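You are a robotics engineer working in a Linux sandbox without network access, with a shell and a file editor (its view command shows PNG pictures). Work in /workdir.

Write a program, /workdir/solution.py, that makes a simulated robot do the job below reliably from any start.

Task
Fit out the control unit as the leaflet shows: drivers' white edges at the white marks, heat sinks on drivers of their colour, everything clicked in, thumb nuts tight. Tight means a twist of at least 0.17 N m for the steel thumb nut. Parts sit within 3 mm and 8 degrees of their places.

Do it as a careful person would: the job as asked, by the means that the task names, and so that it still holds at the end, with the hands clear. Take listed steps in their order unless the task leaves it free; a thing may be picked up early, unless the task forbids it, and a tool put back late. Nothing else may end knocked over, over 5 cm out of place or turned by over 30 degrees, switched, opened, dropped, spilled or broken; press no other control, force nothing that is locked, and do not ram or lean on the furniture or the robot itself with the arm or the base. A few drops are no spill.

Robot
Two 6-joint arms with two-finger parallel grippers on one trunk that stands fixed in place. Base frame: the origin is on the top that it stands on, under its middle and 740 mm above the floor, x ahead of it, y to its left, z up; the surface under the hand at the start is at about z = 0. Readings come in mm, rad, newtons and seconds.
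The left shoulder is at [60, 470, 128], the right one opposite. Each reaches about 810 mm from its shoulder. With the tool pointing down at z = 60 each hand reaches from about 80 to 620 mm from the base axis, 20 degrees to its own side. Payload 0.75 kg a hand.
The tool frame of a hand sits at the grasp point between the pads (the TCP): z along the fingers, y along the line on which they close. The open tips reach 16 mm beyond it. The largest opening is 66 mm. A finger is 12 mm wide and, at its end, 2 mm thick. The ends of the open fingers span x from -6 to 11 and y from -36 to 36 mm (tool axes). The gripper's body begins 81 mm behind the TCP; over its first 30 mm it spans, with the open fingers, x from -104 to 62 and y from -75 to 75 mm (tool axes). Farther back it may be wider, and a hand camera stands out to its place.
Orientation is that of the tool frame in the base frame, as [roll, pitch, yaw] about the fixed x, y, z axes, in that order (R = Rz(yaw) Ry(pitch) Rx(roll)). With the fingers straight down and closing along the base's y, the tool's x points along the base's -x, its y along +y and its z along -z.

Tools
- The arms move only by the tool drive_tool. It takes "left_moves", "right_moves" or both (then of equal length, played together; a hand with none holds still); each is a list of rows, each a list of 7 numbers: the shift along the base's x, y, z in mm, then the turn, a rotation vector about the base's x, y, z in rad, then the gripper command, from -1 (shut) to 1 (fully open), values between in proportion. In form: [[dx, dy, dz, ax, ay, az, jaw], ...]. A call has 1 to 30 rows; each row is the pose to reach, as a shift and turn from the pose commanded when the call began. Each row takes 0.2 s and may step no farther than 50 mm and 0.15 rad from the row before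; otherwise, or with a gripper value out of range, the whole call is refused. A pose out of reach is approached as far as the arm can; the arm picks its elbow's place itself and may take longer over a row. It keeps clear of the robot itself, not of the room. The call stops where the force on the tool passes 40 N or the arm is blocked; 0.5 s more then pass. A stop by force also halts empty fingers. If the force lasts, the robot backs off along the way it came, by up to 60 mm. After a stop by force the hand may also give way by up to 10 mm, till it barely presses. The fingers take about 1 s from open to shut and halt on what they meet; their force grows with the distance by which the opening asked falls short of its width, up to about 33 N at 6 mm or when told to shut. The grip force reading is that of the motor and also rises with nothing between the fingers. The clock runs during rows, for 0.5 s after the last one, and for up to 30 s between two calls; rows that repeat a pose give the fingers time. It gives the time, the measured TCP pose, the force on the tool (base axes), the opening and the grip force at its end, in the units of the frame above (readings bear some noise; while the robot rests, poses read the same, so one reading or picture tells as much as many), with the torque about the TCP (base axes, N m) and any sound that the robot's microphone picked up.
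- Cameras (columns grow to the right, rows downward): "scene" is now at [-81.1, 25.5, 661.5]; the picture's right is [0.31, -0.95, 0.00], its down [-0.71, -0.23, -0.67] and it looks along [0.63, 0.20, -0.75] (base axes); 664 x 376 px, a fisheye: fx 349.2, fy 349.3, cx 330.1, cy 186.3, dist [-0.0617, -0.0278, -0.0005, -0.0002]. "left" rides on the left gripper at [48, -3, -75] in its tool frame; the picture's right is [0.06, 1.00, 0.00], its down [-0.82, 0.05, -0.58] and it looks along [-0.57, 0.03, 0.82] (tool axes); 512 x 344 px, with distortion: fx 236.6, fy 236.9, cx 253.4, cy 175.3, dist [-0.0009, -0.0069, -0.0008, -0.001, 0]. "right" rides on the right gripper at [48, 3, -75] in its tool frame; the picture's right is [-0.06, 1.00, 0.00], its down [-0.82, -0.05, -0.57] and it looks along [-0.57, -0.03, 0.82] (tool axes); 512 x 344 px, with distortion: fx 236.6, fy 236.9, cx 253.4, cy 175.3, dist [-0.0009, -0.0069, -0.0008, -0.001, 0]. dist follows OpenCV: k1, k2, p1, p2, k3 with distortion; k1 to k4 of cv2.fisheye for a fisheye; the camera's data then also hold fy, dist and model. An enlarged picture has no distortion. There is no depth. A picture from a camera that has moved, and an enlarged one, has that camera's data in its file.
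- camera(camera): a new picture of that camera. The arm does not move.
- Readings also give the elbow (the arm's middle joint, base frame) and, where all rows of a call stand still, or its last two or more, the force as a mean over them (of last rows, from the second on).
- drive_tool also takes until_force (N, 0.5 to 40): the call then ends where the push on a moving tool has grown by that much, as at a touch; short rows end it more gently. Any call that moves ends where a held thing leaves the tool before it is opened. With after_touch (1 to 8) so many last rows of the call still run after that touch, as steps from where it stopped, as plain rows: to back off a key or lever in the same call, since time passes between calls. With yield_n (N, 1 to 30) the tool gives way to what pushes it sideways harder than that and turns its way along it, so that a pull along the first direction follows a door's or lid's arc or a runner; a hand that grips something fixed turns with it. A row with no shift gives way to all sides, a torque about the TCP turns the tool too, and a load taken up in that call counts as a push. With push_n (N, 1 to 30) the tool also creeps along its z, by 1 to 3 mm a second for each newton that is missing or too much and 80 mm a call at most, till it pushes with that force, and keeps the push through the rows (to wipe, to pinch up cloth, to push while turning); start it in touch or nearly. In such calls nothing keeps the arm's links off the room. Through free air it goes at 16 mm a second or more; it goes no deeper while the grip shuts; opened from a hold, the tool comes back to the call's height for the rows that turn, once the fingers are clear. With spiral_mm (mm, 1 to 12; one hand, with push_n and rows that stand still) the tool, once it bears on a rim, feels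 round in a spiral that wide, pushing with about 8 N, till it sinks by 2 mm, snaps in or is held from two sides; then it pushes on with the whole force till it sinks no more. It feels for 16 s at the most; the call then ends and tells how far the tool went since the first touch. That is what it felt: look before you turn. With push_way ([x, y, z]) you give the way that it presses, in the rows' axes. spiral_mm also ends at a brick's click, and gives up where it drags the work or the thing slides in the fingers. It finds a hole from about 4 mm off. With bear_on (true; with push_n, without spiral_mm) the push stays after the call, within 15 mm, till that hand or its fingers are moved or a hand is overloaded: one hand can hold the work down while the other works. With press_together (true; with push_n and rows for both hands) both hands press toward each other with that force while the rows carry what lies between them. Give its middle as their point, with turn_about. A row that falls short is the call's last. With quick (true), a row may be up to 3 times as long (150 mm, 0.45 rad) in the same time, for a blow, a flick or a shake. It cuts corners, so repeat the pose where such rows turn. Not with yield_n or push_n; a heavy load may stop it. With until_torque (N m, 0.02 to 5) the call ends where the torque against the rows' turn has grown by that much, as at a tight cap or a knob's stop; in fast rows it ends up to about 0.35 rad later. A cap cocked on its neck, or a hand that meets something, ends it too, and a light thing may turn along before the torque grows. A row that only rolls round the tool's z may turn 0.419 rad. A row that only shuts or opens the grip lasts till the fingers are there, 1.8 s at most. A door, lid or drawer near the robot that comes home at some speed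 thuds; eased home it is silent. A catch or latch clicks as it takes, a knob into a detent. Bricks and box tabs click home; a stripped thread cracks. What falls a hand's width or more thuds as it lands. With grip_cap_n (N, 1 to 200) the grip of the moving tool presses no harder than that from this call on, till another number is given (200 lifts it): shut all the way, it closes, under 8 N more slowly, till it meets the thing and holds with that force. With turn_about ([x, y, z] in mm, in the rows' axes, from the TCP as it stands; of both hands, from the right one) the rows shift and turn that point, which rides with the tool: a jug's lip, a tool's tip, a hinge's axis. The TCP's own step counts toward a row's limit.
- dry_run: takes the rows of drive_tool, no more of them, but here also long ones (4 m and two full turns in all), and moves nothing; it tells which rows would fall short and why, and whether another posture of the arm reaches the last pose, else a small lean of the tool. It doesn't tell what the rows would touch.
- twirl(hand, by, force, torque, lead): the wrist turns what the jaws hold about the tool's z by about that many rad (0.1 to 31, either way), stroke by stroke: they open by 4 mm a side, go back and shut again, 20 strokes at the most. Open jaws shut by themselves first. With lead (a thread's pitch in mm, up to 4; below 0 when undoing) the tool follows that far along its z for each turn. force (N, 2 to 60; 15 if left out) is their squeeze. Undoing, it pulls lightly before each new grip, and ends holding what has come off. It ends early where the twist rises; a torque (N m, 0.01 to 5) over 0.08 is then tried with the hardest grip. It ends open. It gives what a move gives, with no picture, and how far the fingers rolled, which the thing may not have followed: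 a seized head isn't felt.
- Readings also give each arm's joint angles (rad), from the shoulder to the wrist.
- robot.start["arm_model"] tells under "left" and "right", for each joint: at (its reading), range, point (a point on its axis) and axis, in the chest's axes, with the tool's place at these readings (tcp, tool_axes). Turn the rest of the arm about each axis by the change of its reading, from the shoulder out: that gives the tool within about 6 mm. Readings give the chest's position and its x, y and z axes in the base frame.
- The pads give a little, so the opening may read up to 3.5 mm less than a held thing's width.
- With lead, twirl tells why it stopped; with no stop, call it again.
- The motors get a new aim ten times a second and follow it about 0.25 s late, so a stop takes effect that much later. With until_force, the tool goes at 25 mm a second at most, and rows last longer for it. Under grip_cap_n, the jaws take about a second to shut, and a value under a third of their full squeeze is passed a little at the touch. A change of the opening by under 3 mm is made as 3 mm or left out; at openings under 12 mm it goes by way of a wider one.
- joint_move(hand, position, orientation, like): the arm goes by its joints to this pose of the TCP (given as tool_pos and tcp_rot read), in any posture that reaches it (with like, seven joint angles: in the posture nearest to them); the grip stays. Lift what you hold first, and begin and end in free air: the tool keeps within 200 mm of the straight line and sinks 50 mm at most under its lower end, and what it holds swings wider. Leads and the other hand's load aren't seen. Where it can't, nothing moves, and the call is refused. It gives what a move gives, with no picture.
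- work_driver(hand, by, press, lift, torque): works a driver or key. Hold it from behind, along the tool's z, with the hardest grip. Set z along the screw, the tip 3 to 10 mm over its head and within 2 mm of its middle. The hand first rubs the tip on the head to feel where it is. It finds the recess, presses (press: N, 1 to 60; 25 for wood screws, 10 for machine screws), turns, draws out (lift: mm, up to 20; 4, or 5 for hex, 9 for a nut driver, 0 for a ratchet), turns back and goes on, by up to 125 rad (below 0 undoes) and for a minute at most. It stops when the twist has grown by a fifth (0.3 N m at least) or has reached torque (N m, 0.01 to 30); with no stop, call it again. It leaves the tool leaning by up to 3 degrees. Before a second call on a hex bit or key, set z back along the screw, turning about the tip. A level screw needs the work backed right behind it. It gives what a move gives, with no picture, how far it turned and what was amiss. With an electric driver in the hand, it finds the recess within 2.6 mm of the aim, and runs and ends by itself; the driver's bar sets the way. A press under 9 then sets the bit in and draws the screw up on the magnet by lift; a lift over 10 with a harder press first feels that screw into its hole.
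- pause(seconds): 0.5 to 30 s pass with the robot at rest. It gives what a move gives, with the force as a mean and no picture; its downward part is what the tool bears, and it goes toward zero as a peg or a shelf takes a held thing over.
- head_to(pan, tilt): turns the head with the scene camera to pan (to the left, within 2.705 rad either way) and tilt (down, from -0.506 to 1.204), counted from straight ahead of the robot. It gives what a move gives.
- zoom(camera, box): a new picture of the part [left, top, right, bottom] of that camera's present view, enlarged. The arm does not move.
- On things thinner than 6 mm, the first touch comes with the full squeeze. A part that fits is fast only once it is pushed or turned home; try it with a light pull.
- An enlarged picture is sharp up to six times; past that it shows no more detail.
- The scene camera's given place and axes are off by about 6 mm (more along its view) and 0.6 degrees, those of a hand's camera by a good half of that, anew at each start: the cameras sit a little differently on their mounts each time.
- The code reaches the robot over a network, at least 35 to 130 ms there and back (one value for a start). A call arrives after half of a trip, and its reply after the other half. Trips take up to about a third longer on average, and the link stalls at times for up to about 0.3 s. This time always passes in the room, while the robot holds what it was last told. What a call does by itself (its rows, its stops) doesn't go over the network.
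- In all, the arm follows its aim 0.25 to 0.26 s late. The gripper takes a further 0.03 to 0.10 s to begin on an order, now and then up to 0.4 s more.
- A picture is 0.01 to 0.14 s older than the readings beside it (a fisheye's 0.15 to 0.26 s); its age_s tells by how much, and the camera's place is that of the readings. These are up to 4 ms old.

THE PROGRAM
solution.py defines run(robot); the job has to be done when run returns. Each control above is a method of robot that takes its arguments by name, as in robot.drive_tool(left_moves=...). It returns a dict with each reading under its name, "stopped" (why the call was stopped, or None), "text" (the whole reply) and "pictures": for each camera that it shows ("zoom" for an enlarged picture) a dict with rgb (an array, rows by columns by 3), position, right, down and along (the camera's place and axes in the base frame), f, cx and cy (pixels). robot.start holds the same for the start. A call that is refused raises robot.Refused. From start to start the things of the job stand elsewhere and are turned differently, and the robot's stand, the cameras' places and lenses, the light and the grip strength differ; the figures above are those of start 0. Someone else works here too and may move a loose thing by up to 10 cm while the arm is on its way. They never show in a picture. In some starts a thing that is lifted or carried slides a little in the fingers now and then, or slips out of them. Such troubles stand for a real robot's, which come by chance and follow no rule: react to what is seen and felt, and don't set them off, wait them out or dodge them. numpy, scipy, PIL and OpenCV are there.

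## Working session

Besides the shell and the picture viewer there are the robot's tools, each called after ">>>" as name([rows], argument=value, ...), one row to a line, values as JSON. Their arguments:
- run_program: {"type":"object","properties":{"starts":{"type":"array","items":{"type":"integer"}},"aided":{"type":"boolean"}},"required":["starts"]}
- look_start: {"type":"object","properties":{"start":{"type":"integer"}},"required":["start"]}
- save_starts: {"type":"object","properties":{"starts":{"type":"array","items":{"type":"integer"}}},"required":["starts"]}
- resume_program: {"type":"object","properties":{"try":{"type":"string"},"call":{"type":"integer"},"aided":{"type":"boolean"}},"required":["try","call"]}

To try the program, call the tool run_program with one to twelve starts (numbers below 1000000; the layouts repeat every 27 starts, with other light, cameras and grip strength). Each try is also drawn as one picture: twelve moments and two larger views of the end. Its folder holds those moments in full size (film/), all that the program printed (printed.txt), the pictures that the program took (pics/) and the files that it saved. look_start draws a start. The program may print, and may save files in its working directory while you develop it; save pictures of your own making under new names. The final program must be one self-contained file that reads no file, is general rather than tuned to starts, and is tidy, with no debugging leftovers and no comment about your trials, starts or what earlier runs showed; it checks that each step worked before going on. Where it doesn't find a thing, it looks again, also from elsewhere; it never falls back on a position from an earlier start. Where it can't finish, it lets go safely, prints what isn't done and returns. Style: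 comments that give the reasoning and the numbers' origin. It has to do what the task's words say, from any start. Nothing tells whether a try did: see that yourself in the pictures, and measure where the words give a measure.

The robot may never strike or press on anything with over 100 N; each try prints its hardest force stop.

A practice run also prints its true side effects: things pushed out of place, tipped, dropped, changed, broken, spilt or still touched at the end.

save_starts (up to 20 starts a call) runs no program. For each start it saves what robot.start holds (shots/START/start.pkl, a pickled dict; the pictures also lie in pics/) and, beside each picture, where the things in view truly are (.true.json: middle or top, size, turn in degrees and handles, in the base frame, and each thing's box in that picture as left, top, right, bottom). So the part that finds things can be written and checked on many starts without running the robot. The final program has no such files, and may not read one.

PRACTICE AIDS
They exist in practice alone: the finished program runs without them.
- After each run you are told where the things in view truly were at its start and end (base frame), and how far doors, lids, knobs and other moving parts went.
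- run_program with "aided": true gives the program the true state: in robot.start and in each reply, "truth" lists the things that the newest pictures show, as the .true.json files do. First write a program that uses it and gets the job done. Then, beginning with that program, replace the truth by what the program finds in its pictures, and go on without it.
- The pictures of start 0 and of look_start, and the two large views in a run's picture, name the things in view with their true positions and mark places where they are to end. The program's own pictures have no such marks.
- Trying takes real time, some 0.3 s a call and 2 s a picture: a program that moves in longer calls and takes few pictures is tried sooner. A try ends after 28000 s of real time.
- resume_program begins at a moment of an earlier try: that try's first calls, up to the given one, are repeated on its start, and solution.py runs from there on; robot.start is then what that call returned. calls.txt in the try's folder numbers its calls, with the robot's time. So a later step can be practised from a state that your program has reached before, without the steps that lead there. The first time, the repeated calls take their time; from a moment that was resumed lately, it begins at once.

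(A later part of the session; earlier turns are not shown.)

View /workdir/m.png

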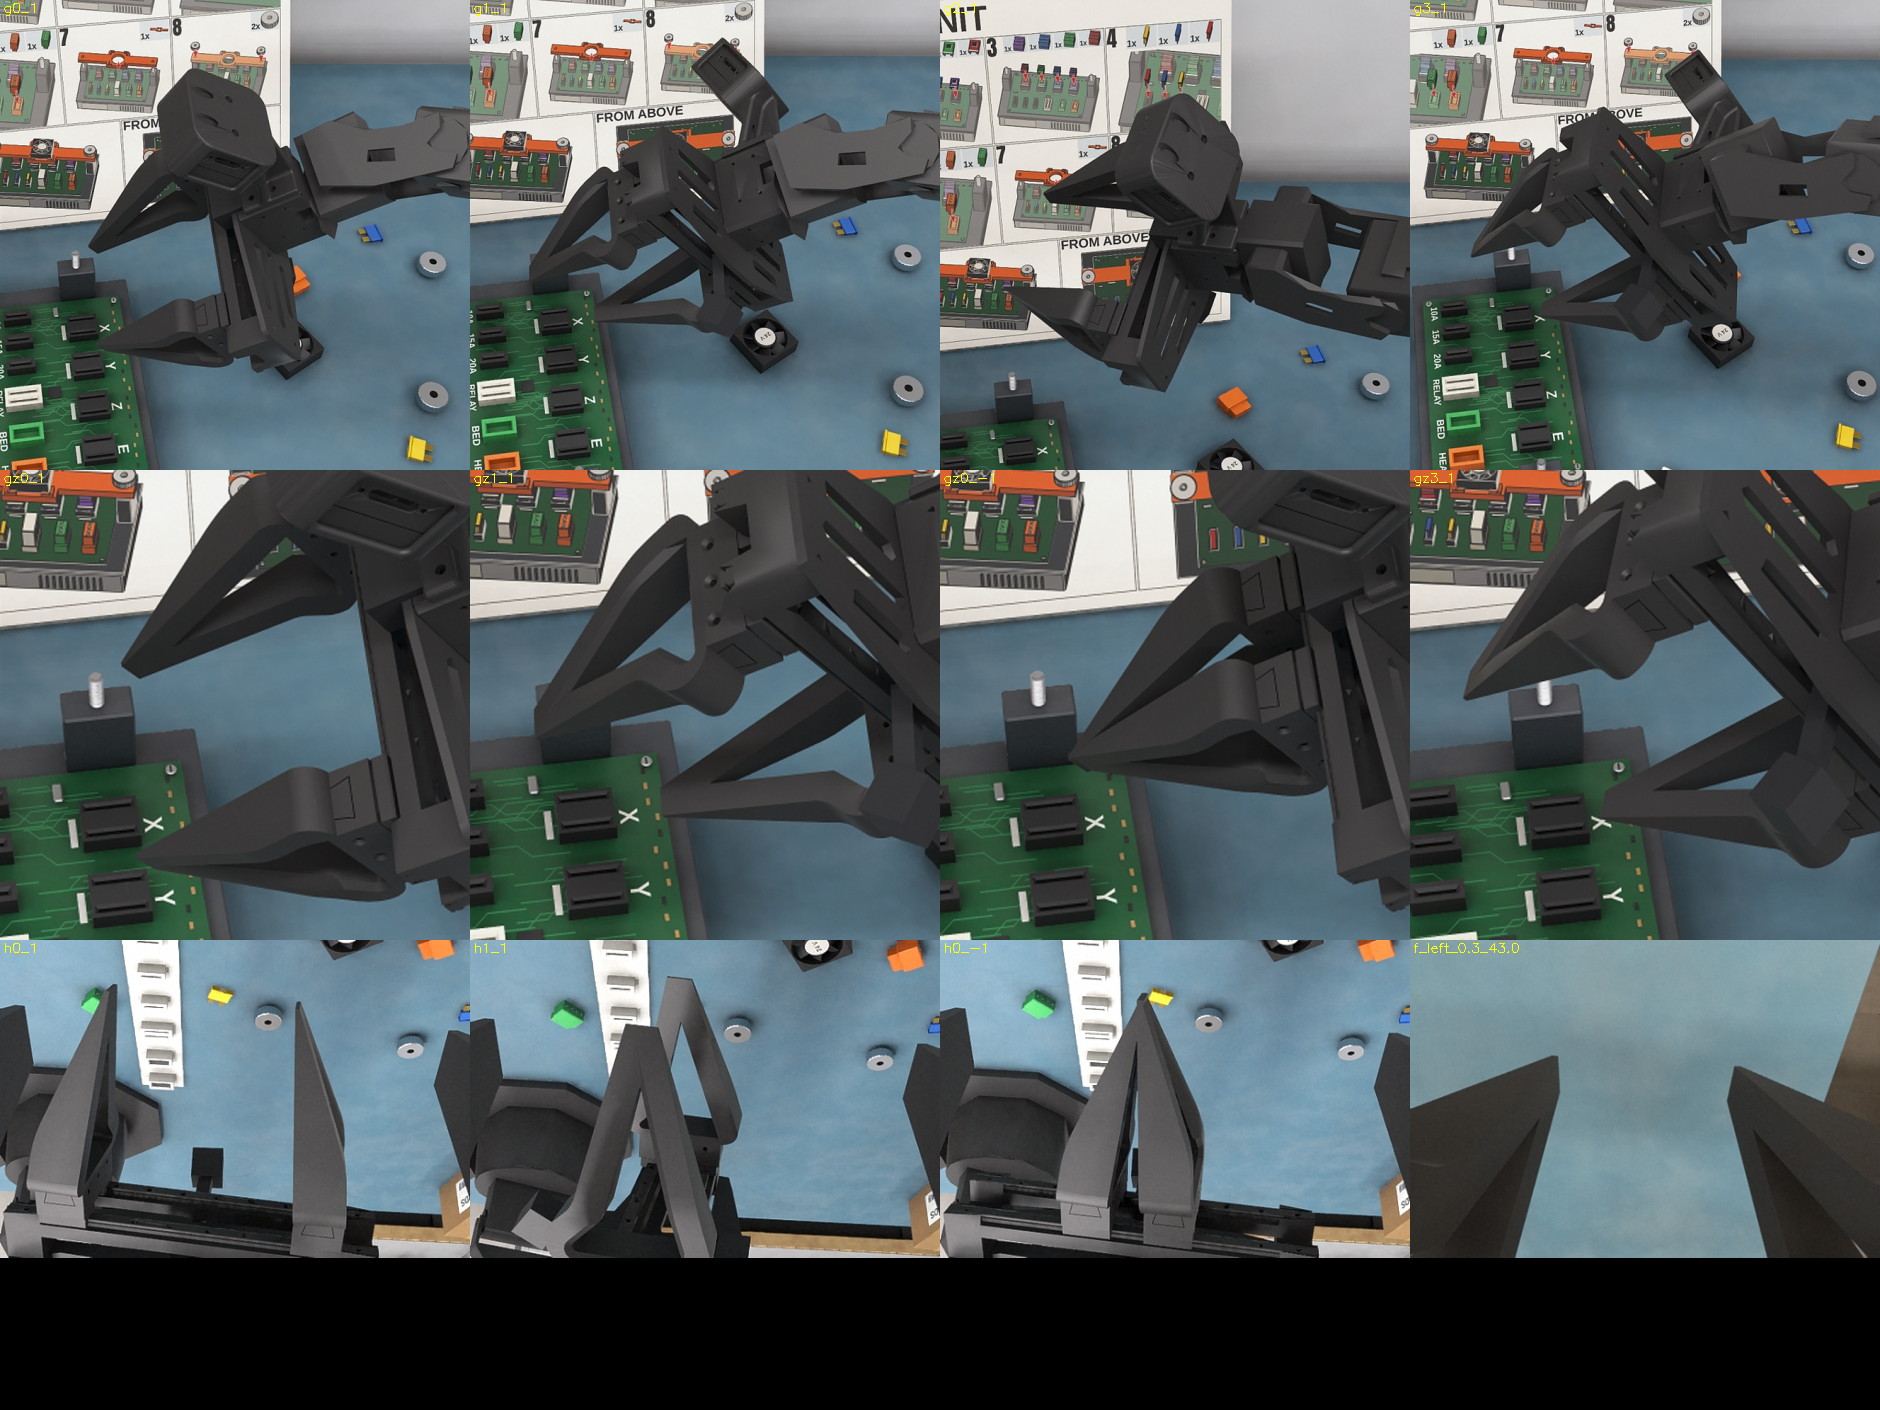

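```bash
cd /workdir; ls -la . src dev runs; wc -l src/* dev/*.py
```

```text
.:
total 3040
drwxr-xr-x  8 agent agent    4096 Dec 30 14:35 .
drwxr-xr-x 22 root  root     4096 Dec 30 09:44 ..
drwxr-xr-x  2 agent agent    4096 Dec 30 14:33 dev
-rw-r--r--  1 agent agent 3060682 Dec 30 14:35 m.png
drwxr-xr-x  2 agent agent    4096 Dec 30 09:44 pics
drwxr-xr-x 15 agent agent    4096 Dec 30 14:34 runs
drwxr-xr-x 22 agent agent    4096 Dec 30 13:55 shots
-rw-r--r--  1 agent agent     435 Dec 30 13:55 show_truth.py
-rw-r--r--  1 agent agent    6463 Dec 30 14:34 solution.py
drwxr-xr-x  2 agent agent    4096 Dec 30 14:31 src
drwxr-xr-x  3 agent agent    4096 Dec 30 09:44 start0

dev:
total 208
drwxr-xr-x 2 agent agent   4096 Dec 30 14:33 .
drwxr-xr-x 8 agent agent   4096 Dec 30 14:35 ..
-rw-r--r-- 1 agent agent    860 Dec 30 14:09 an1.py
-rw-r--r-- 1 agent agent   2021 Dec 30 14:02 base0.py
-rw-r--r-- 1 agent agent 132567 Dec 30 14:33 cal.pkl
-rw-r--r-- 1 agent agent   1196 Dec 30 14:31 cal1.py
-rw-r--r-- 1 agent agent   2351 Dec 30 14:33 cal2.py
-rw-r--r-- 1 agent agent   3518 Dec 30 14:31 common.py
-rw-r--r-- 1 agent agent   4244 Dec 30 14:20 geo_parts.py
-rw-r--r-- 1 agent agent   2018 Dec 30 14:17 geo_unit.py
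-rw-r--r-- 1 agent agent    706 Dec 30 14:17 geo_unit2.py
-rw-r--r-- 1 agent agent   3437 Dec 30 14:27 kin0.py
-rw-r--r-- 1 agent agent    624 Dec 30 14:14 mont.py
-rw-r--r-- 1 agent agent   1106 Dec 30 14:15 ortho.py
-rw-r--r-- 1 agent agent   1073 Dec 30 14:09 plot.py
-rw-r--r-- 1 agent agent   1233 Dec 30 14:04 stats.py
-rw-r--r-- 1 agent agent   5753 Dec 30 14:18 u_dims.pkl
-rw-r--r-- 1 agent agent    782 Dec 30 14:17 u_init.pkl

runs:
total 60
drwxr-xr-x 15 agent agent 4096 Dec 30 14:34 .
drwxr-xr-x  8 agent agent 4096 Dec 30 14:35 ..
drwxr-xr-x  4 agent agent 4096 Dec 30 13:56 002_start0
drwxr-xr-x  4 agent agent 4096 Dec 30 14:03 003_start0
drwxr-xr-x  4 agent agent 4096 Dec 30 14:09 004_start0
drwxr-xr-x  4 agent agent 4096 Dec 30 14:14 005_start0
drwxr-xr-x  4 agent agent 4096 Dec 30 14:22 006_start1
drwxr-xr-x  4 agent agent 4096 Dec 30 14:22 006_start10
drwxr-xr-x  4 agent agent 4096 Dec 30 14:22 006_start16
drwxr-xr-x  4 agent agent 4096 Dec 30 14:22 006_start19
drwxr-xr-x  4 agent agent 4096 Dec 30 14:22 006_start3
drwxr-xr-x  4 agent agent 4096 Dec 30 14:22 006_start6
drwxr-xr-x  4 agent agent 4096 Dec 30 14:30 007_start11
drwxr-xr-x  4 agent agent 4096 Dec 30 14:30 007_start13
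drwxr-xr-x  4 agent agent 4096 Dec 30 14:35 008_start13

src:
total 32
drwxr-xr-x 2 agent agent 4096 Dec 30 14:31 .
drwxr-xr-x 8 agent agent 4096 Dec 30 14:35 ..
-rw-r--r-- 1 agent agent 1693 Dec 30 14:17 10_maths.py
-rw-r--r-- 1 agent agent 5562 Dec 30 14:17 20_solids.py
-rw-r--r-- 1 agent agent 1796 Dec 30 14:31 30_models.py
-rw-r--r-- 1 agent agent 7790 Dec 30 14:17 40_vision.py
   85 src/10_maths.py
  117 src/20_solids.py
   34 src/30_models.py
  145 src/40_vision.py
   16 dev/an1.py
   40 dev/base0.py
   23 dev/cal1.py
   35 dev/cal2.py
   58 dev/common.py
   62 dev/geo_parts.py
   28 dev/geo_unit.py
   15 dev/geo_unit2.py
   61 dev/kin0.py
   11 dev/mont.py
   20 dev/ortho.py
   19 dev/plot.py
   17 dev/stats.py
  786 total
```

```bash
cd /workdir; cat src/10_maths.py src/20_solids.py src/30_models.py
```

```text
import itertools

import cv2
import numpy as np
from scipy.optimize import least_squares
from scipy.spatial import ConvexHull
from scipy.spatial.transform import Rotation

# ------------------------------------------------------------------ poses (4 x 4 matrices; mm, rad)

DEG = np.pi / 180
EYE = np.eye(4)


def pose(R=np.eye(3), p=(0, 0, 0)):
    T = np.eye(4)
    T[:3, :3], T[:3, 3] = R, p
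    return T


def shift(x=0.0, y=0.0, z=0.0):
    return pose(p=(x, y, z))


def rx(a):
    c, s = np.cos(a), np.sin(a)
    return np.array([[1, 0, 0], [0, c, -s], [0, s, c]])


def ry(a):
    c, s = np.cos(a), np.sin(a)
    return np.array([[c, 0, s], [0, 1, 0], [-s, 0, c]])


def rz(a):
    c, s = np.cos(a), np.sin(a)
    return np.array([[c, -s, 0], [s, c, 0], [0, 0, 1]])


def inv(T):
    return pose(T[:3, :3].T, -T[:3, :3].T @ T[:3, 3])


def carry(T, points):
    return np.asarray(points, float) @ T[:3, :3].T + T[:3, 3]


def rotvec(R):
    return Rotation.from_matrix(R[:3, :3]).as_rotvec()


def rotation(w):
    return cv2.Rodrigues(np.asarray(w, float))[0]


def step(x):
    """The pose that shifts by x[:3] and turns by the rotation vector x[3:]."""
    return pose(rotation(x[3:]), x[:3])


def gap(A, B):
    """Shift and rotation vector from pose A to pose B, in A's axes: A @ step(gap(A, B)) is B."""
    D = inv(A) @ B
    return np.r_[D[:3, 3], rotvec(D)]


def norm(v):
    return float(np.linalg.norm(v))


def unit(v):
    return v / (np.linalg.norm(v, axis=-1, keepdims=True) + 1e-12)


def wrap(a):
    return (a + np.pi) % (2 * np.pi) - np.pi


def yaw_of(T):
    return np.arctan2(T[1, 0], T[0, 0])


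def flat(x, y, yaw, z=0.0):
    return pose(rz(yaw), (x, y, z))


# ------------------------------------------------------------------ shapes made of convex solids

# Colours of faces that look up, as the cameras show them under neutral light (RGB).
PAINTS = {
    'mat': (88, 112, 124), 'black': (48, 46, 45), 'finger': (30, 30, 30), 'case': (72, 70, 73),
    'pcb': (45, 92, 52), 'white': (225, 220, 208), 'steel': (135, 135, 135), 'brass': (160, 128, 50),
    'red': (190, 42, 36), 'green': (58, 160, 72), 'blue': (35, 80, 180), 'purple': (120, 60, 170),
    'yellow': (222, 182, 32), 'orange': (225, 105, 42), 'hole': (16, 16, 16),
}
PAINT_NO = {name: i for i, name in enumerate(PAINTS)}
PAINT_RGB = np.array(list(PAINTS.values()), float)


class Solid:
    """The convex hull of some points. A decal is drawn but takes no room."""

    def __init__(self, points, paint, decal=False):
        self.points = np.array(points, float)
        self.paint, self.decal = PAINT_NO[paint], decal
        planes = []
        for e in ConvexHull(self.points).equations:
            if not any(np.abs(e - known).max() < 1e-4 for known in planes):
                planes.append(e)
        self.planes = np.array(planes)
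        self.middle = (self.points.min(0) + self.points.max(0)) / 2
        self.radius = np.linalg.norm(self.points - self.middle, axis=1).max()
        on = np.abs(self.points @ self.planes[:, :3].T + self.planes[:, 3]) < 1e-4
        shared = np.triu(on.astype(int) @ on.T.astype(int), 1)
        self.edges = [(a, b, *np.flatnonzero(on[a] & on[b])[:2]) for a, b in np.argwhere(shared >= 2)]


def box(x, y, z, paint, bevel=0.0, decal=False):
    """x, y, z: (low, high), or one number for a width centred on 0."""
    spans = np.array([s if np.ndim(s) else (-s / 2, s / 2) for s in (x, y, z)], float)
    middle, half = spans.mean(1), np.abs(spans[:, 1] - spans[:, 0]) / 2
    halves = [half - bevel * (1 - axis) for axis in np.eye(3)] if bevel else [half]
    return Solid([middle + h * s for h in halves for s in itertools.product((-1, 1), repeat=3)], paint, decal)


def about(middle, width):
    return middle - width / 2, middle + width / 2


def disc(x, y, width, z, paint, sides=24, decal=False):
    angles = np.arange(sides) * 2 * np.pi / sides
    return Solid([(x + width / 2 * np.cos(a), y + width / 2 * np.sin(a), h) for h in z for a in angles], paint, decal)


class Shape:
    """Solids that move as one, with points sampled along their edges every so many mm."""

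    def __init__(self, solids, spacing=0.7):
        self.solids = solids
        corners = np.vstack([s.points for s in solids])
        self.low, self.high = corners.min(0), corners.max(0)
        self.middle, self.radius = (self.low + self.high) / 2, norm(self.high - self.low) / 2
        self.corners = corners[ConvexHull(corners).vertices]
        rows = []
        for k, solid in enumerate(solids):
            for a, b, f, g in solid.edges:
                A, B = solid.points[a], solid.points[b]
                if norm(B - A) > 0.8:
                    n = max(1, round(norm(B - A) / spacing))
                    rows += [np.r_[A + (B - A) * (i + 0.5) / n, unit(B - A), solid.planes[f, :3], solid.planes[g, :3],
                                   k, a, b] for i in range(n)]
        rows = np.array(rows)
        rows = rows[self.distance(rows[:, :3]) > -0.03]
        self.edge_at, self.edge_way, self.face_a, self.face_b = (rows[:, i:i + 3] for i in (0, 3, 6, 9))
        self.edge_id = rows[:, 12:].astype(int)
        self.edge_sharp = (self.face_a * self.face_b).sum(1) < np.cos(35 * DEG)

    def distance(self, points):
        """Lower bound of each point's distance from the shape, below 0 inside."""
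        best = np.full(len(points), np.inf)
        for s in self.solids:
            if not s.decal:
                best = np.minimum(best, (points @ s.planes[:, :3].T + s.planes[:, 3]).max(1))
        return best


def cast(bodies, origin, rays):
    """First hit of each unit ray on the (shape, pose) pairs: depth, paint, normal and number of the body."""
    n = len(rays)
    depth, paint, body = np.full(n, np.inf), np.zeros(n, int), np.full(n, -1)
    normal = np.tile([0.0, 0.0, 1.0], (n, 1))

    def passing(middle, radius, d):
        along = d @ middle
        return (middle @ middle - along * along < radius * radius) & (along > -radius)

    for k, (shape, T) in enumerate(bodies):
        R = T[:3, :3]
        o = (origin - T[:3, 3]) @ R
        chosen = np.flatnonzero(passing(carry(T, shape.middle) - origin, shape.radius, rays))
        local = rays[chosen] @ R
        for s in shape.solids if len(chosen) else ():
            near = np.flatnonzero(passing(s.middle - o, s.radius, local))
            if not len(near):
                continue
            slope = local[near] @ s.planes[:, :3].T
            t = -(s.planes[:, :3] @ o + s.planes[:, 3]) / np.where(slope == 0, 1e-12, slope)
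            entering = np.where(slope < 0, t, -np.inf)
            face = entering.argmax(1)
            enter = entering[np.arange(len(near)), face]
            index = chosen[near]
            hit = (enter < np.where(slope < 0, np.inf, t).min(1)) & (enter > 0) & (enter < depth[index])
            index = index[hit]
            depth[index], paint[index], body[index] = enter[hit], s.paint, k
            normal[index] = s.planes[face[hit], :3] @ R.T
    return depth, paint, normal, body


def shaded(paint, normal):
    """The light comes from above: upright faces show about half as bright as those that look up."""
    return PAINT_RGB[paint] * (0.5 + 0.5 * np.clip(normal[:, 2:], -0.3, 1))


# ------------------------------------------------------------------ the things of the job
# All sizes were measured from close pictures. A part's origin is the middle of the face that it sits on
# when it is fitted, with z up and x along the unit.

PCB_TOP, POST_TOP, STUD_TOP = 36.6, 71.0, 94.0
BACK_ROW, FRONT_ROW, POST_X = 22.0, -30.0, 95.0
# The leaflet's order, from the unit's -x end.
DRIVER_X = {'red': -54.0, 'green': -18.0, 'blue': 18.0, 'purple': 54.0}
FUSE_X = {'red': -70.0, 'blue': -47.0, 'yellow': -24.0}
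RELAY_X = 4.0
BLOCK_X = {'green': 36.0, 'orange': 65.0}
SOCKET_TOP = {'driver': PCB_TOP + 8.5, 'fuse': PCB_TOP + 10, 'relay': PCB_TOP + 9, 'block': PCB_TOP + 11}
CHIP_TOP, CHIP_Y, BRIDGE_TOP = 7.5, 1.5, 8.0


def unit_solids():
    def socket(kind, x, y, width, depth, paint):
        return box(about(x, width), about(y, depth), (PCB_TOP, SOCKET_TOP[kind]), paint)

    solids = [box(210, 130, (0, 31), 'case', 0.8), box(170, 112, (35, PCB_TOP), 'pcb'),
              box(10.6, about(-6.2, 10.6), (PCB_TOP, 37.5), 'black'), socket('relay', RELAY_X, FRONT_ROW, 16, 28, 'white')]
    for x in DRIVER_X.values():
        solids += [socket('driver', x, BACK_ROW, 20, 24, 'black'), box(about(x, 14), (5, 8), (PCB_TOP, 36.8), 'white')]
    solids += [socket('fuse', x, FRONT_ROW, 9, 22, 'black') for x in FUSE_X.values()]
    solids += [socket('block', x, FRONT_ROW, 14, 25, colour) for colour, x in BLOCK_X.items()]
    for side in (-1, 1):
        solids += [box(about(side * POST_X, 16), about(BACK_ROW, 30), (30, POST_TOP), 'case', 1.0),
                   disc(side * POST_X, BACK_ROW, 6, (POST_TOP, STUD_TOP - 0.5), 'white', 16)]
        solids += [disc(side * 80, y, 5, (PCB_TOP, 37.8), 'steel', 12) for y in (-51, 51)]
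    return solids


UNIT = Shape(unit_solids(), 1.5)
```

```bash
cd /workdir; cat src/40_vision.py; cat dev/common.py dev/base0.py dev/kin0.py
```

```text
# ------------------------------------------------------------------ fitting shapes to pictures

# On log colours: shadows change all three channels alike, so brightness counts less than hue.
HUE_FIRST = 1.5 * np.eye(3) - np.full((3, 3), 1.0 / 3)


class View:
    """A picture without distortion and the pose T of its camera (x right, y down, z along the view)."""

    def __init__(self, picture, T):
        self.rgb = cv2.GaussianBlur(picture['rgb'].astype(np.float32), (0, 0), 0.8)
        self.height, self.width = self.rgb.shape[:2]
        self.f, self.centre, self.T = picture['f'], np.array([picture['cx'], picture['cy']]), T

    @property
    def origin(self):
        return self.T[:3, 3]

    def project(self, points):
        X = (points - self.origin) @ self.T[:3, :3]
        return self.centre + self.f * X[..., :2] / np.maximum(X[..., 2:], 1e-3)

    def rays(self, pixels):
        return unit(np.c_[(pixels - self.centre) / self.f, np.ones(len(pixels))]) @ self.T[:3, :3].T

    def inside(self, pixels, border=0.0):
        return ((pixels >= border) & (pixels <= [self.width - 1 - border, self.height - 1 - border])).all(-1)

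    def scale(self, point):
        """Pixels per mm at that point."""
        return self.f / max(1.0, (point - self.origin) @ self.T[:3, 2])

    def sample(self, pixels, image=None):
        pixels = np.asarray(pixels, np.float32)
        return cv2.remap(self.rgb if image is None else image, pixels[..., 0], pixels[..., 1], cv2.INTER_LINEAR,
                         borderMode=cv2.BORDER_REPLICATE)


class Outline:
    """The edge points of a shape at pose T that a view should show, and the colour step expected at each."""

    def __init__(self, view, shape, T, others=(), most=700, blind=()):
        R = T[:3, :3]
        P = carry(T, shape.edge_at)
        sight = (P - view.origin) @ R
        front_a, front_b = (sight * shape.face_a).sum(1) < 0, (sight * shape.face_b).sum(1) < 0
        drawn = (front_a != front_b) | (front_a & shape.edge_sharp)
        index = np.flatnonzero(drawn & view.inside(view.project(P), 4) & ((P - view.origin) @ view.T[:3, 2] > 10))
        index = index[np.linspace(0, len(index) - 1, min(len(index), 2 * most)).astype(int)]
        P, n = P[index], len(index)
        at = view.project(P)
        along = unit(view.project(P + 0.1 * shape.edge_way[index] @ R.T) - at)
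        across = np.c_[-along[:, 1], along[:, 0]]
        # One ray at the edge tells whether it is hidden; one to each side tells what it separates.
        rays = view.rays(np.vstack([at, at + 1.5 * across, at - 1.5 * across]))
        depth, paint, normal, body = cast([(shape, T), *others], view.origin, rays)
        colour = np.log(shaded(paint, normal) + 10)
        a, b = slice(n, 2 * n), slice(2 * n, None)
        self.crease = (paint[a] == paint[b]) & (body[a] == body[b])
        keep = (depth[:n] > np.linalg.norm(P - view.origin, axis=1) - 0.15) & ((body[a] == 0) | (body[b] == 0))
        keep &= ~self.crease | ((normal[a] * normal[b]).sum(1) < 0.85)
        # Where the outline of what hides the shape is itself unsure, stay a few pixels away from it.
        if blind and n:
            for side in (-6, 6):
                for way in (across, along):
                    keep &= cast(blind, view.origin, view.rays(at + side * way))[0] > np.linalg.norm(P - view.origin, axis=1) + 3
        self.index, self.points, self.across = index[keep], shape.edge_at[index[keep]], across[keep]
        self.crease, self.change = self.crease[keep], ((colour[a] - colour[b]) @ HUE_FIRST)[keep]
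        self.rim = ((body[a] == 0) != (body[b] == 0))[keep]

    def match(self, view, T, reach):
        """Looks up to reach pixels across each edge for its colour step: pixel, offset and strength (0 to 1)."""
        at = view.project(carry(T, self.points))
        stride = max(1.0, reach / 12)
        count = int(np.ceil(reach / stride)) + 2
        offsets = np.arange(-count, count + 1) * stride
        line = view.sample(at[:, None] + offsets[:, None] * self.across[:, None])
        rise = ((line[:, 2:] - line[:, :-2]) / (line.mean(1, keepdims=True) + 10)) @ HUE_FIRST
        size = np.linalg.norm(rise, axis=2)
        answer = (rise * unit(self.change)[:, None]).sum(2)
        answer *= np.clip(answer / (size + 1e-6) * 1.4, 0, 1)
        # Which of two faces of one colour is the brighter depends on the lamps: either sign counts there.
        unsigned = self.crease | (np.linalg.norm(self.change, axis=1) < 0.15)
        answer[unsigned] = size[unsigned]
        enough = np.where(unsigned, 0.12, np.clip(0.3 * np.linalg.norm(self.change, axis=1), 0.08, 0.3))[:, None]
        before, mid, after = answer[:, :-2], answer[:, 1:-1], answer[:, 2:]
        offsets = offsets[2:-2]
        merit = np.tanh(mid / enough) * ((mid >= before) & (mid > after)) * np.exp(-0.7 * (offsets / reach) ** 2)
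        rows, k = np.arange(len(at)), merit.argmax(1)
        before, mid, after = before[rows, k], mid[rows, k], after[rows, k]
        fine = np.clip(0.5 * (before - after) / np.minimum(before - 2 * mid + after, -1e-6), -1, 1)
        strength = np.tanh(np.maximum(mid - 0.02, 0) / enough[:, 0]) * (merit[rows, k] > 0)
        return at, offsets[k] + fine * stride, strength


def pixel_slopes(view, T, points, across):
    """How far each edge moves across itself in the picture for a small step of the pose T."""
    X = (carry(T, points) - view.origin) @ view.T[:3, :3]
    slope = np.c_[across, -(across * X[:, :2]).sum(1) / X[:, 2]] * (view.f / X[:, 2:])
    slope = slope @ view.T[:3, :3].T @ T[:3, :3]
    return np.c_[slope, np.cross(points, slope)]


class Fit:
    """A pose T, the share of the expected edges found there, their number, and T's information matrix."""

    def __init__(self, T, score=0.0, count=0, info=np.zeros((6, 6))):
        self.T, self.score, self.count, self.info = T, score, count, info


def stiffness(sigmas, axes=np.eye(3)):
    """Information matrix of spreads (3 in mm, 3 in degrees) that are given along the rows of axes."""
    A = np.kron(np.eye(2), axes)
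    return A.T @ np.diag(1 / (np.array(sigmas, float) * [1, 1, 1, DEG, DEG, DEG]) ** 2) @ A


def fit(view, shape, T, prior, reach=2.0, others=(), blind=(), expected=None, most=700):
    """Pulls the shape's edges onto the picture's, from up to reach mm away.

    prior is an information matrix in the shape's axes that ties the pose to expected (T if left out).
    """
    expected = T if expected is None else expected
    reach = float(np.clip(reach * view.scale(carry(T, shape.middle)), 3, 60))
    reaches = [reach]
    while reaches[-1] > 2.5:
        reaches.append(max(2.5, reaches[-1] * 0.6))
    for reach in reaches + [2.0]:
        outline = Outline(view, shape, T, others, most, blind)
        if len(outline.points) < 12:
            return Fit(T)
        at, offset, strength = outline.match(view, T, reach)
        # Creases of bevels lie close together and mislead from afar; neighbouring points err alike,
        # so all together count as some 60 independent ones.
        trust = np.where(outline.crease, 0.15 if reach > 5 else 0.5, 1.0)
        spread = max(0.4, reach / 5)
        for _ in range(4):
            miss = offset + ((at - view.project(carry(T, outline.points))) * outline.across).sum(1)
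            weight = trust * strength / (1 + (miss / (1.5 * spread)) ** 2) ** 2 * min(1, 60 / len(miss)) / spread ** 2
            J = pixel_slopes(view, T, outline.points, outline.across)
            info = J.T @ (J * weight[:, None])
            T = T @ step(np.linalg.solve(info + prior, J.T @ (weight * miss) + prior @ gap(T, expected)))
    score = (trust * np.minimum(1, 1.5 * strength) * np.exp(-(miss / 1.2) ** 2)).sum() / trust.sum()
    return Fit(T, score, len(miss), info)

import pickle,glob,sys,time,json
for _f in ['10_maths','20_solids','30_models','40_vision']: exec(open(f'/workdir/src/{_f}.py').read())
np.set_printoptions(precision=3,suppress=True,linewidth=170)
def camT(d): 
    R=np.array([d['right'],d['down'],d['along']]).T
    U,_,V=np.linalg.svd(R); return pose(U@V,d['position'])
def draw(view,bodies,up=2,gain=1.3,others=()):
    im=cv2.resize(np.clip(view.rgb*gain,0,255).astype('u1')[:,:,::-1],None,fx=up,fy=up,interpolation=cv2.INTER_CUBIC)
    im=np.ascontiguousarray(im)
    for i,(sh,T) in enumerate(bodies):
        o=Outline(view,sh,T,[b for j,b in enumerate(bodies) if j!=i]+list(others),most=3000)
        if not len(o.points): continue
        at,off,st=o.match(view,T,2.5)
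        for p,f,s,c in zip(at,off,st,o.crease):
            col=(0,255,0) if abs(f)<1 and s>0.3 else ((255,0,255) if not c else (255,200,0))
            cv2.circle(im,tuple(np.round((p+.5)*up-.5).astype(int).tolist()),1 if up>=2 else 0,col,-1)
    return im
def grid(ims,n,name='/workdir/m.png'):
    H=max(i.shape[0] for i in ims); W=max(i.shape[1] for i in ims)
    ims=[cv2.copyMakeBorder(i,0,H-i.shape[0],0,W-i.shape[1],0) for i in ims]
    while len(ims)%n: ims.append(np.zeros_like(ims[0]))
    cv2.imwrite(name,np.vstack([np.hstack(ims[i:i+n]) for i in range(0,len(ims),n)]))
def label(im,t):
    cv2.putText(im,t,(3,13),0,0.45,(0,0,0),3); cv2.putText(im,t,(3,13),0,0.45,(0,255,255),1); return im
def refine_dims(build,P,free,views,Ts,others=None,rounds=4,reach=(6,4,3,2.5),sig=2.0,verbose=True):
    """joint least squares over named dimensions and the views' poses"""
    P=dict(P); P0=dict(P); Ts=list(Ts)
    for rd in range(rounds):
        sh=build(P); rows=[]; nf=len(free); n=nf+6*len(views)
        dsh=[]
        for k in free:
            Q=dict(P); Q[k]+=0.01; dsh.append([ (a.points-b.points)/0.01 for a,b in zip(build(Q,True),sh.solids)])
        A=[];b=[];w=[]
        for i,(v,T) in enumerate(zip(views,Ts)):
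            oth=others[i] if others else ()
            o=Outline(v,sh,T,oth,3000,blind=oth)
            if len(o.points)<10: continue
            at,off,st=o.match(v,T,reach[min(rd,len(reach)-1)])
            J=pixel_slopes(v,T,o.points,o.across); M=np.zeros((len(at),n)); M[:,nf+6*i:nf+6*i+6]=J
            ids=sh.edge_id[o.index]
            Pa=np.array([sh.solids[k].points[a] for k,a,_ in ids]); Pb=np.array([sh.solids[k].points[c] for k,_,c in ids])
            t=(np.linalg.norm(o.points-Pa,axis=1)/np.linalg.norm(Pb-Pa,axis=1))[:,None]
            for j,D in enumerate(dsh):
                d=np.array([D[k][a] for k,a,_ in ids])*(1-t)+t*np.array([D[k][c] for k,_,c in ids])
                M[:,j]=(J[:,:3]*d).sum(1)
            A.append(M); b.append(off); w.append(st*np.where(o.crease,.5,1))
        A=np.vstack(A); b=np.concatenate(b); w=np.concatenate(w); x=np.zeros(n)
        reg=np.r_[np.full(nf,1/sig**2),np.tile([.01,.01,.01,10,10,10],len(views))]
        r0=np.r_[[P0[k]-P[k] for k in free],np.zeros(6*len(views))]
        for it in range(8):
            s=max(0.5,reach[min(rd,len(reach)-1)]/(2+it))
            ww=w/(1+((b-A@x)/s)**2)**2
            H=A.T@(A*ww[:,None])+np.diag(reg); x=np.linalg.solve(H,A.T@(ww*b)+reg*r0)
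        for j,k in enumerate(free): P[k]+=x[j]
        Ts=[T@step(x[nf+6*i:nf+6*i+6]) for i,T in enumerate(Ts)]
    sd=np.sqrt(np.diag(np.linalg.inv(H)))[:nf]
    if verbose: print('rms',np.sqrt((ww*(b-A@x)**2).sum()/ww.sum()).round(3),' '.join(f'{k}={P[k]:.2f}({s:.2f})' for k,s in zip(free,sd)))
    return P,Ts
import numpy as np, cv2, pickle, time
from scipy.spatial.transform import Rotation as Rot
LOG=[]
def Rof(rpy): return Rot.from_euler('xyz',rpy).as_matrix()
def down(yaw,tilt=0.0):
    return Rot.from_euler('z',yaw).as_matrix()@np.diag([-1.,1,-1])@Rot.from_euler('y',tilt).as_matrix()
class A:
    def __init__(s,robot,side):
        s.r=robot; s.side=side; s.last=robot.start; s.jaw=1.0
        s.cp,s.cR=s.p.copy(),s.R.copy()
    @property
    def p(s): return np.array(s.last[s.side+'_tool_pos'])
    @property
    def R(s): return Rof(s.last[s.side+'_tcp_rot'])
    def rel(s,d,w=(0,0,0),jaw=None,step=40,hold=0,**kw):
        d=np.array(d,float); w=np.array(w,float)
        if jaw is not None: s.jaw=jaw
        n=max(1,int(np.ceil(max(np.linalg.norm(d)/step,np.linalg.norm(w)/0.14))))
        rows=[[*(d*k/n),*(w*k/n),s.jaw] for k in range(1,n+1)]
        rows+=[rows[-1]]*hold
        s.last=s.r.drive_tool(**{s.side+'_moves':[[float(x) for x in r] for r in rows]},**kw)
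        s.cp=s.cp+d; s.cR=Rot.from_rotvec(w).as_matrix()@s.cR
        return s.last
    def cmd(s,p,R,**kw):
        return s.rel(np.array(p)-s.cp,Rot.from_matrix(R@s.cR.T).as_rotvec(),**kw)
    def go(s,p,R,it=2,**kw):
        s.cmd(p,R,**kw)
        for i in range(it):
            s.rel(np.array(p)-s.p,Rot.from_matrix(R@s.R.T).as_rotvec())
    def err(s):
        return np.round(s.p-s.cp,1),np.round(np.degrees(Rot.from_matrix(s.R@s.cR.T).as_rotvec()),2)
    def shot(s,name,box=None,cam=None):
        cam=cam or s.side
        r=s.r.camera(camera=cam) if box is None else s.r.zoom(camera=cam,box=box)
        p=r['pictures'][cam if box is None else 'zoom']
        d={k:v for k,v in p.items()}
        d.update(name=name,side=s.side,cam=cam,tp=s.p,tR=s.R,q=s.last[s.side+'_joint angles'],w=s.last[s.side+'_gripper_width'],truth=r.get('truth'))
        LOG.append(d); cv2.imwrite(name+'.png',p['rgb'][:,:,::-1])
        return d
def dump(robot): pickle.dump({'log':LOG,'start':{k:v for k,v in robot.start.items()}},open('log.pkl','wb'))
def pose(R=np.eye(3),p=(0,0,0)):
    T=np.eye(4); T[:3,:3]=R; T[:3,3]=p; return T
def rx(a): c,s=np.cos(a),np.sin(a); return np.array([[1,0,0],[0,c,-s],[0,s,c]])
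def ry(a): c,s=np.cos(a),np.sin(a); return np.array([[c,0,s],[0,1,0],[-s,0,c]])
def rz(a): c,s=np.cos(a),np.sin(a); return np.array([[c,-s,0],[s,c,0],[0,0,1]])
SH={'left':np.array([60,470,128.1]),'right':np.array([60,-470,128.1])}
SG={'left':np.array([-1,1,1,-1,1,-1]),'right':np.ones(6)}
UP,FO,HA,BEND=305.94,300.,200.,0.1974
def q6(side,q7): return np.array(q7)[[0,1,3,4,5,6]]*SG[side]
def fk(side,q,full=False):
    R1=rz(q[0]); R2=R1@ry(q[1]+BEND); el=SH[side]+R2[:,2]*UP
    R3=R1@ry(q[1]+q[2]); wr=el+R3[:,2]*FO
    R4=R3@rz(q[3]); R5=R4@ry(q[4]); R6=R5@rz(q[5]); p=wr+R6[:,2]*HA
    if full:
        ax=np.array([[0,0,1],R1[:,1],R1[:,1],R3[:,2],R4[:,1],R5[:,2]]); o=np.array([SH[side],SH[side],el,wr,wr,wr])
        return pose(R6,p),np.vstack([np.cross(ax,p-o).T,ax.T])
    return pose(R6,p)
def ik(side,T,near):
    w=T[:3,3]-T[:3,2]*HA-SH[side]; d=np.linalg.norm(w)
    if d>UP+FO-0.5: return None
    q1=np.arctan2(w[1],w[0]); e=np.arccos((d*d-UP*UP-FO*FO)/(2*UP*FO))
    q2=np.arctan2(np.hypot(w[0],w[1]),w[2])-np.arctan2(FO*np.sin(e),UP+FO*np.cos(e))-BEND; q3=e+BEND
    M=(rz(q1)@ry(q2+q3)).T@T[:3,:3]
    best=None
    for s in (1,-1):
        q=np.array([q1,q2,q3,np.arctan2(s*M[1,2],s*M[0,2]),s*np.arccos(np.clip(M[2,2],-1,1)),np.arctan2(s*M[2,1],-s*M[2,0])])
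        if best is None or np.abs(q-near).sum()<np.abs(best-near).sum(): best=q
    return best
CAM={'left':np.array([48,-3,-75.]),'right':np.array([48,3,-75.])}
def zoom_at(a,name,P,half,cam=None):
    cam=cam or a.side
    if cam=='scene': c=a.r.camera(camera='scene')['pictures']['scene']
    else: c=a.r.camera(camera=cam)['pictures'][cam]
    Rc=np.array([c['right'],c['down'],c['along']]); X=Rc@(np.array(P)-c['position'])
    if cam=='scene':
        u=cv2.fisheye.projectPoints(X.reshape(1,1,3),np.zeros(3),np.zeros(3),np.array([[c['f'],0,c['cx']],[0,c['fy'],c['cy']],[0,0,1]]),np.array(c['dist']))[0].ravel()
    else: u=np.array([c['cx'],c['cy']])+c['f']*X[:2]/X[2]
    h=half*c['f']/X[2]/1.25
    H,W=c['rgb'].shape[:2]
    u=np.clip(u,h,[W-h,H-h])
    return a.shot(name,[float(x) for x in (u[0]-h,u[1]-h,u[0]+h,u[1]+h)],cam)
def look(a,P,yaw,tilt,dist,row=70):
    """pose from which P is seen at that picture row, dist from the camera"""
    R=down(yaw,tilt); ang=np.radians(35)+np.arctan((row-175)/236.6)
    d=np.array([-np.sin(ang),0,np.cos(ang)])
    return np.array(P)-R@(CAM[a.side]+d*dist),R
LIM=np.array([[-3.05,3.05],[-1.81,1.22],[.035,3.1],[-3.05,3.05],[-1.83,2.19],[-3.05,3.05]])
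def qnow(a): return q6(a.side,a.last[a.side+'_joint angles'])
def jgo(a,q1,hold=1):
    q0=ik(a.side,pose(a.cR,a.cp),qnow(a))
    if abs(q0[5]-qnow(a)[5])>3: q0[5]=qnow(a)[5]
    n=1
    while True:
        Ts=[fk(a.side,q0+(q1-q0)*k/n) for k in range(n+1)]
        if all(np.linalg.norm(A[:3,3]-B[:3,3])<45 and np.linalg.norm(Rot.from_matrix(A[:3,:3]@B[:3,:3].T).as_rotvec())<.14 for A,B in zip(Ts,Ts[1:])): break
        n+=1
    Ts=Ts[1:]+[Ts[-1]]*hold
    for i in range(0,len(Ts),20):
        rows=[[*map(float,T[:3,3]-a.cp),*map(float,Rot.from_matrix(T[:3,:3]@a.cR.T).as_rotvec()),a.jaw] for T in Ts[i:i+20]]
        a.last=a.r.drive_tool(**{a.side+'_moves':rows}); T=Ts[i:i+20][-1]; a.cp,a.cR=T[:3,3].copy(),T[:3,:3].copy()
        if a.last['stopped']: print('STOP',a.last['stopped'])
```

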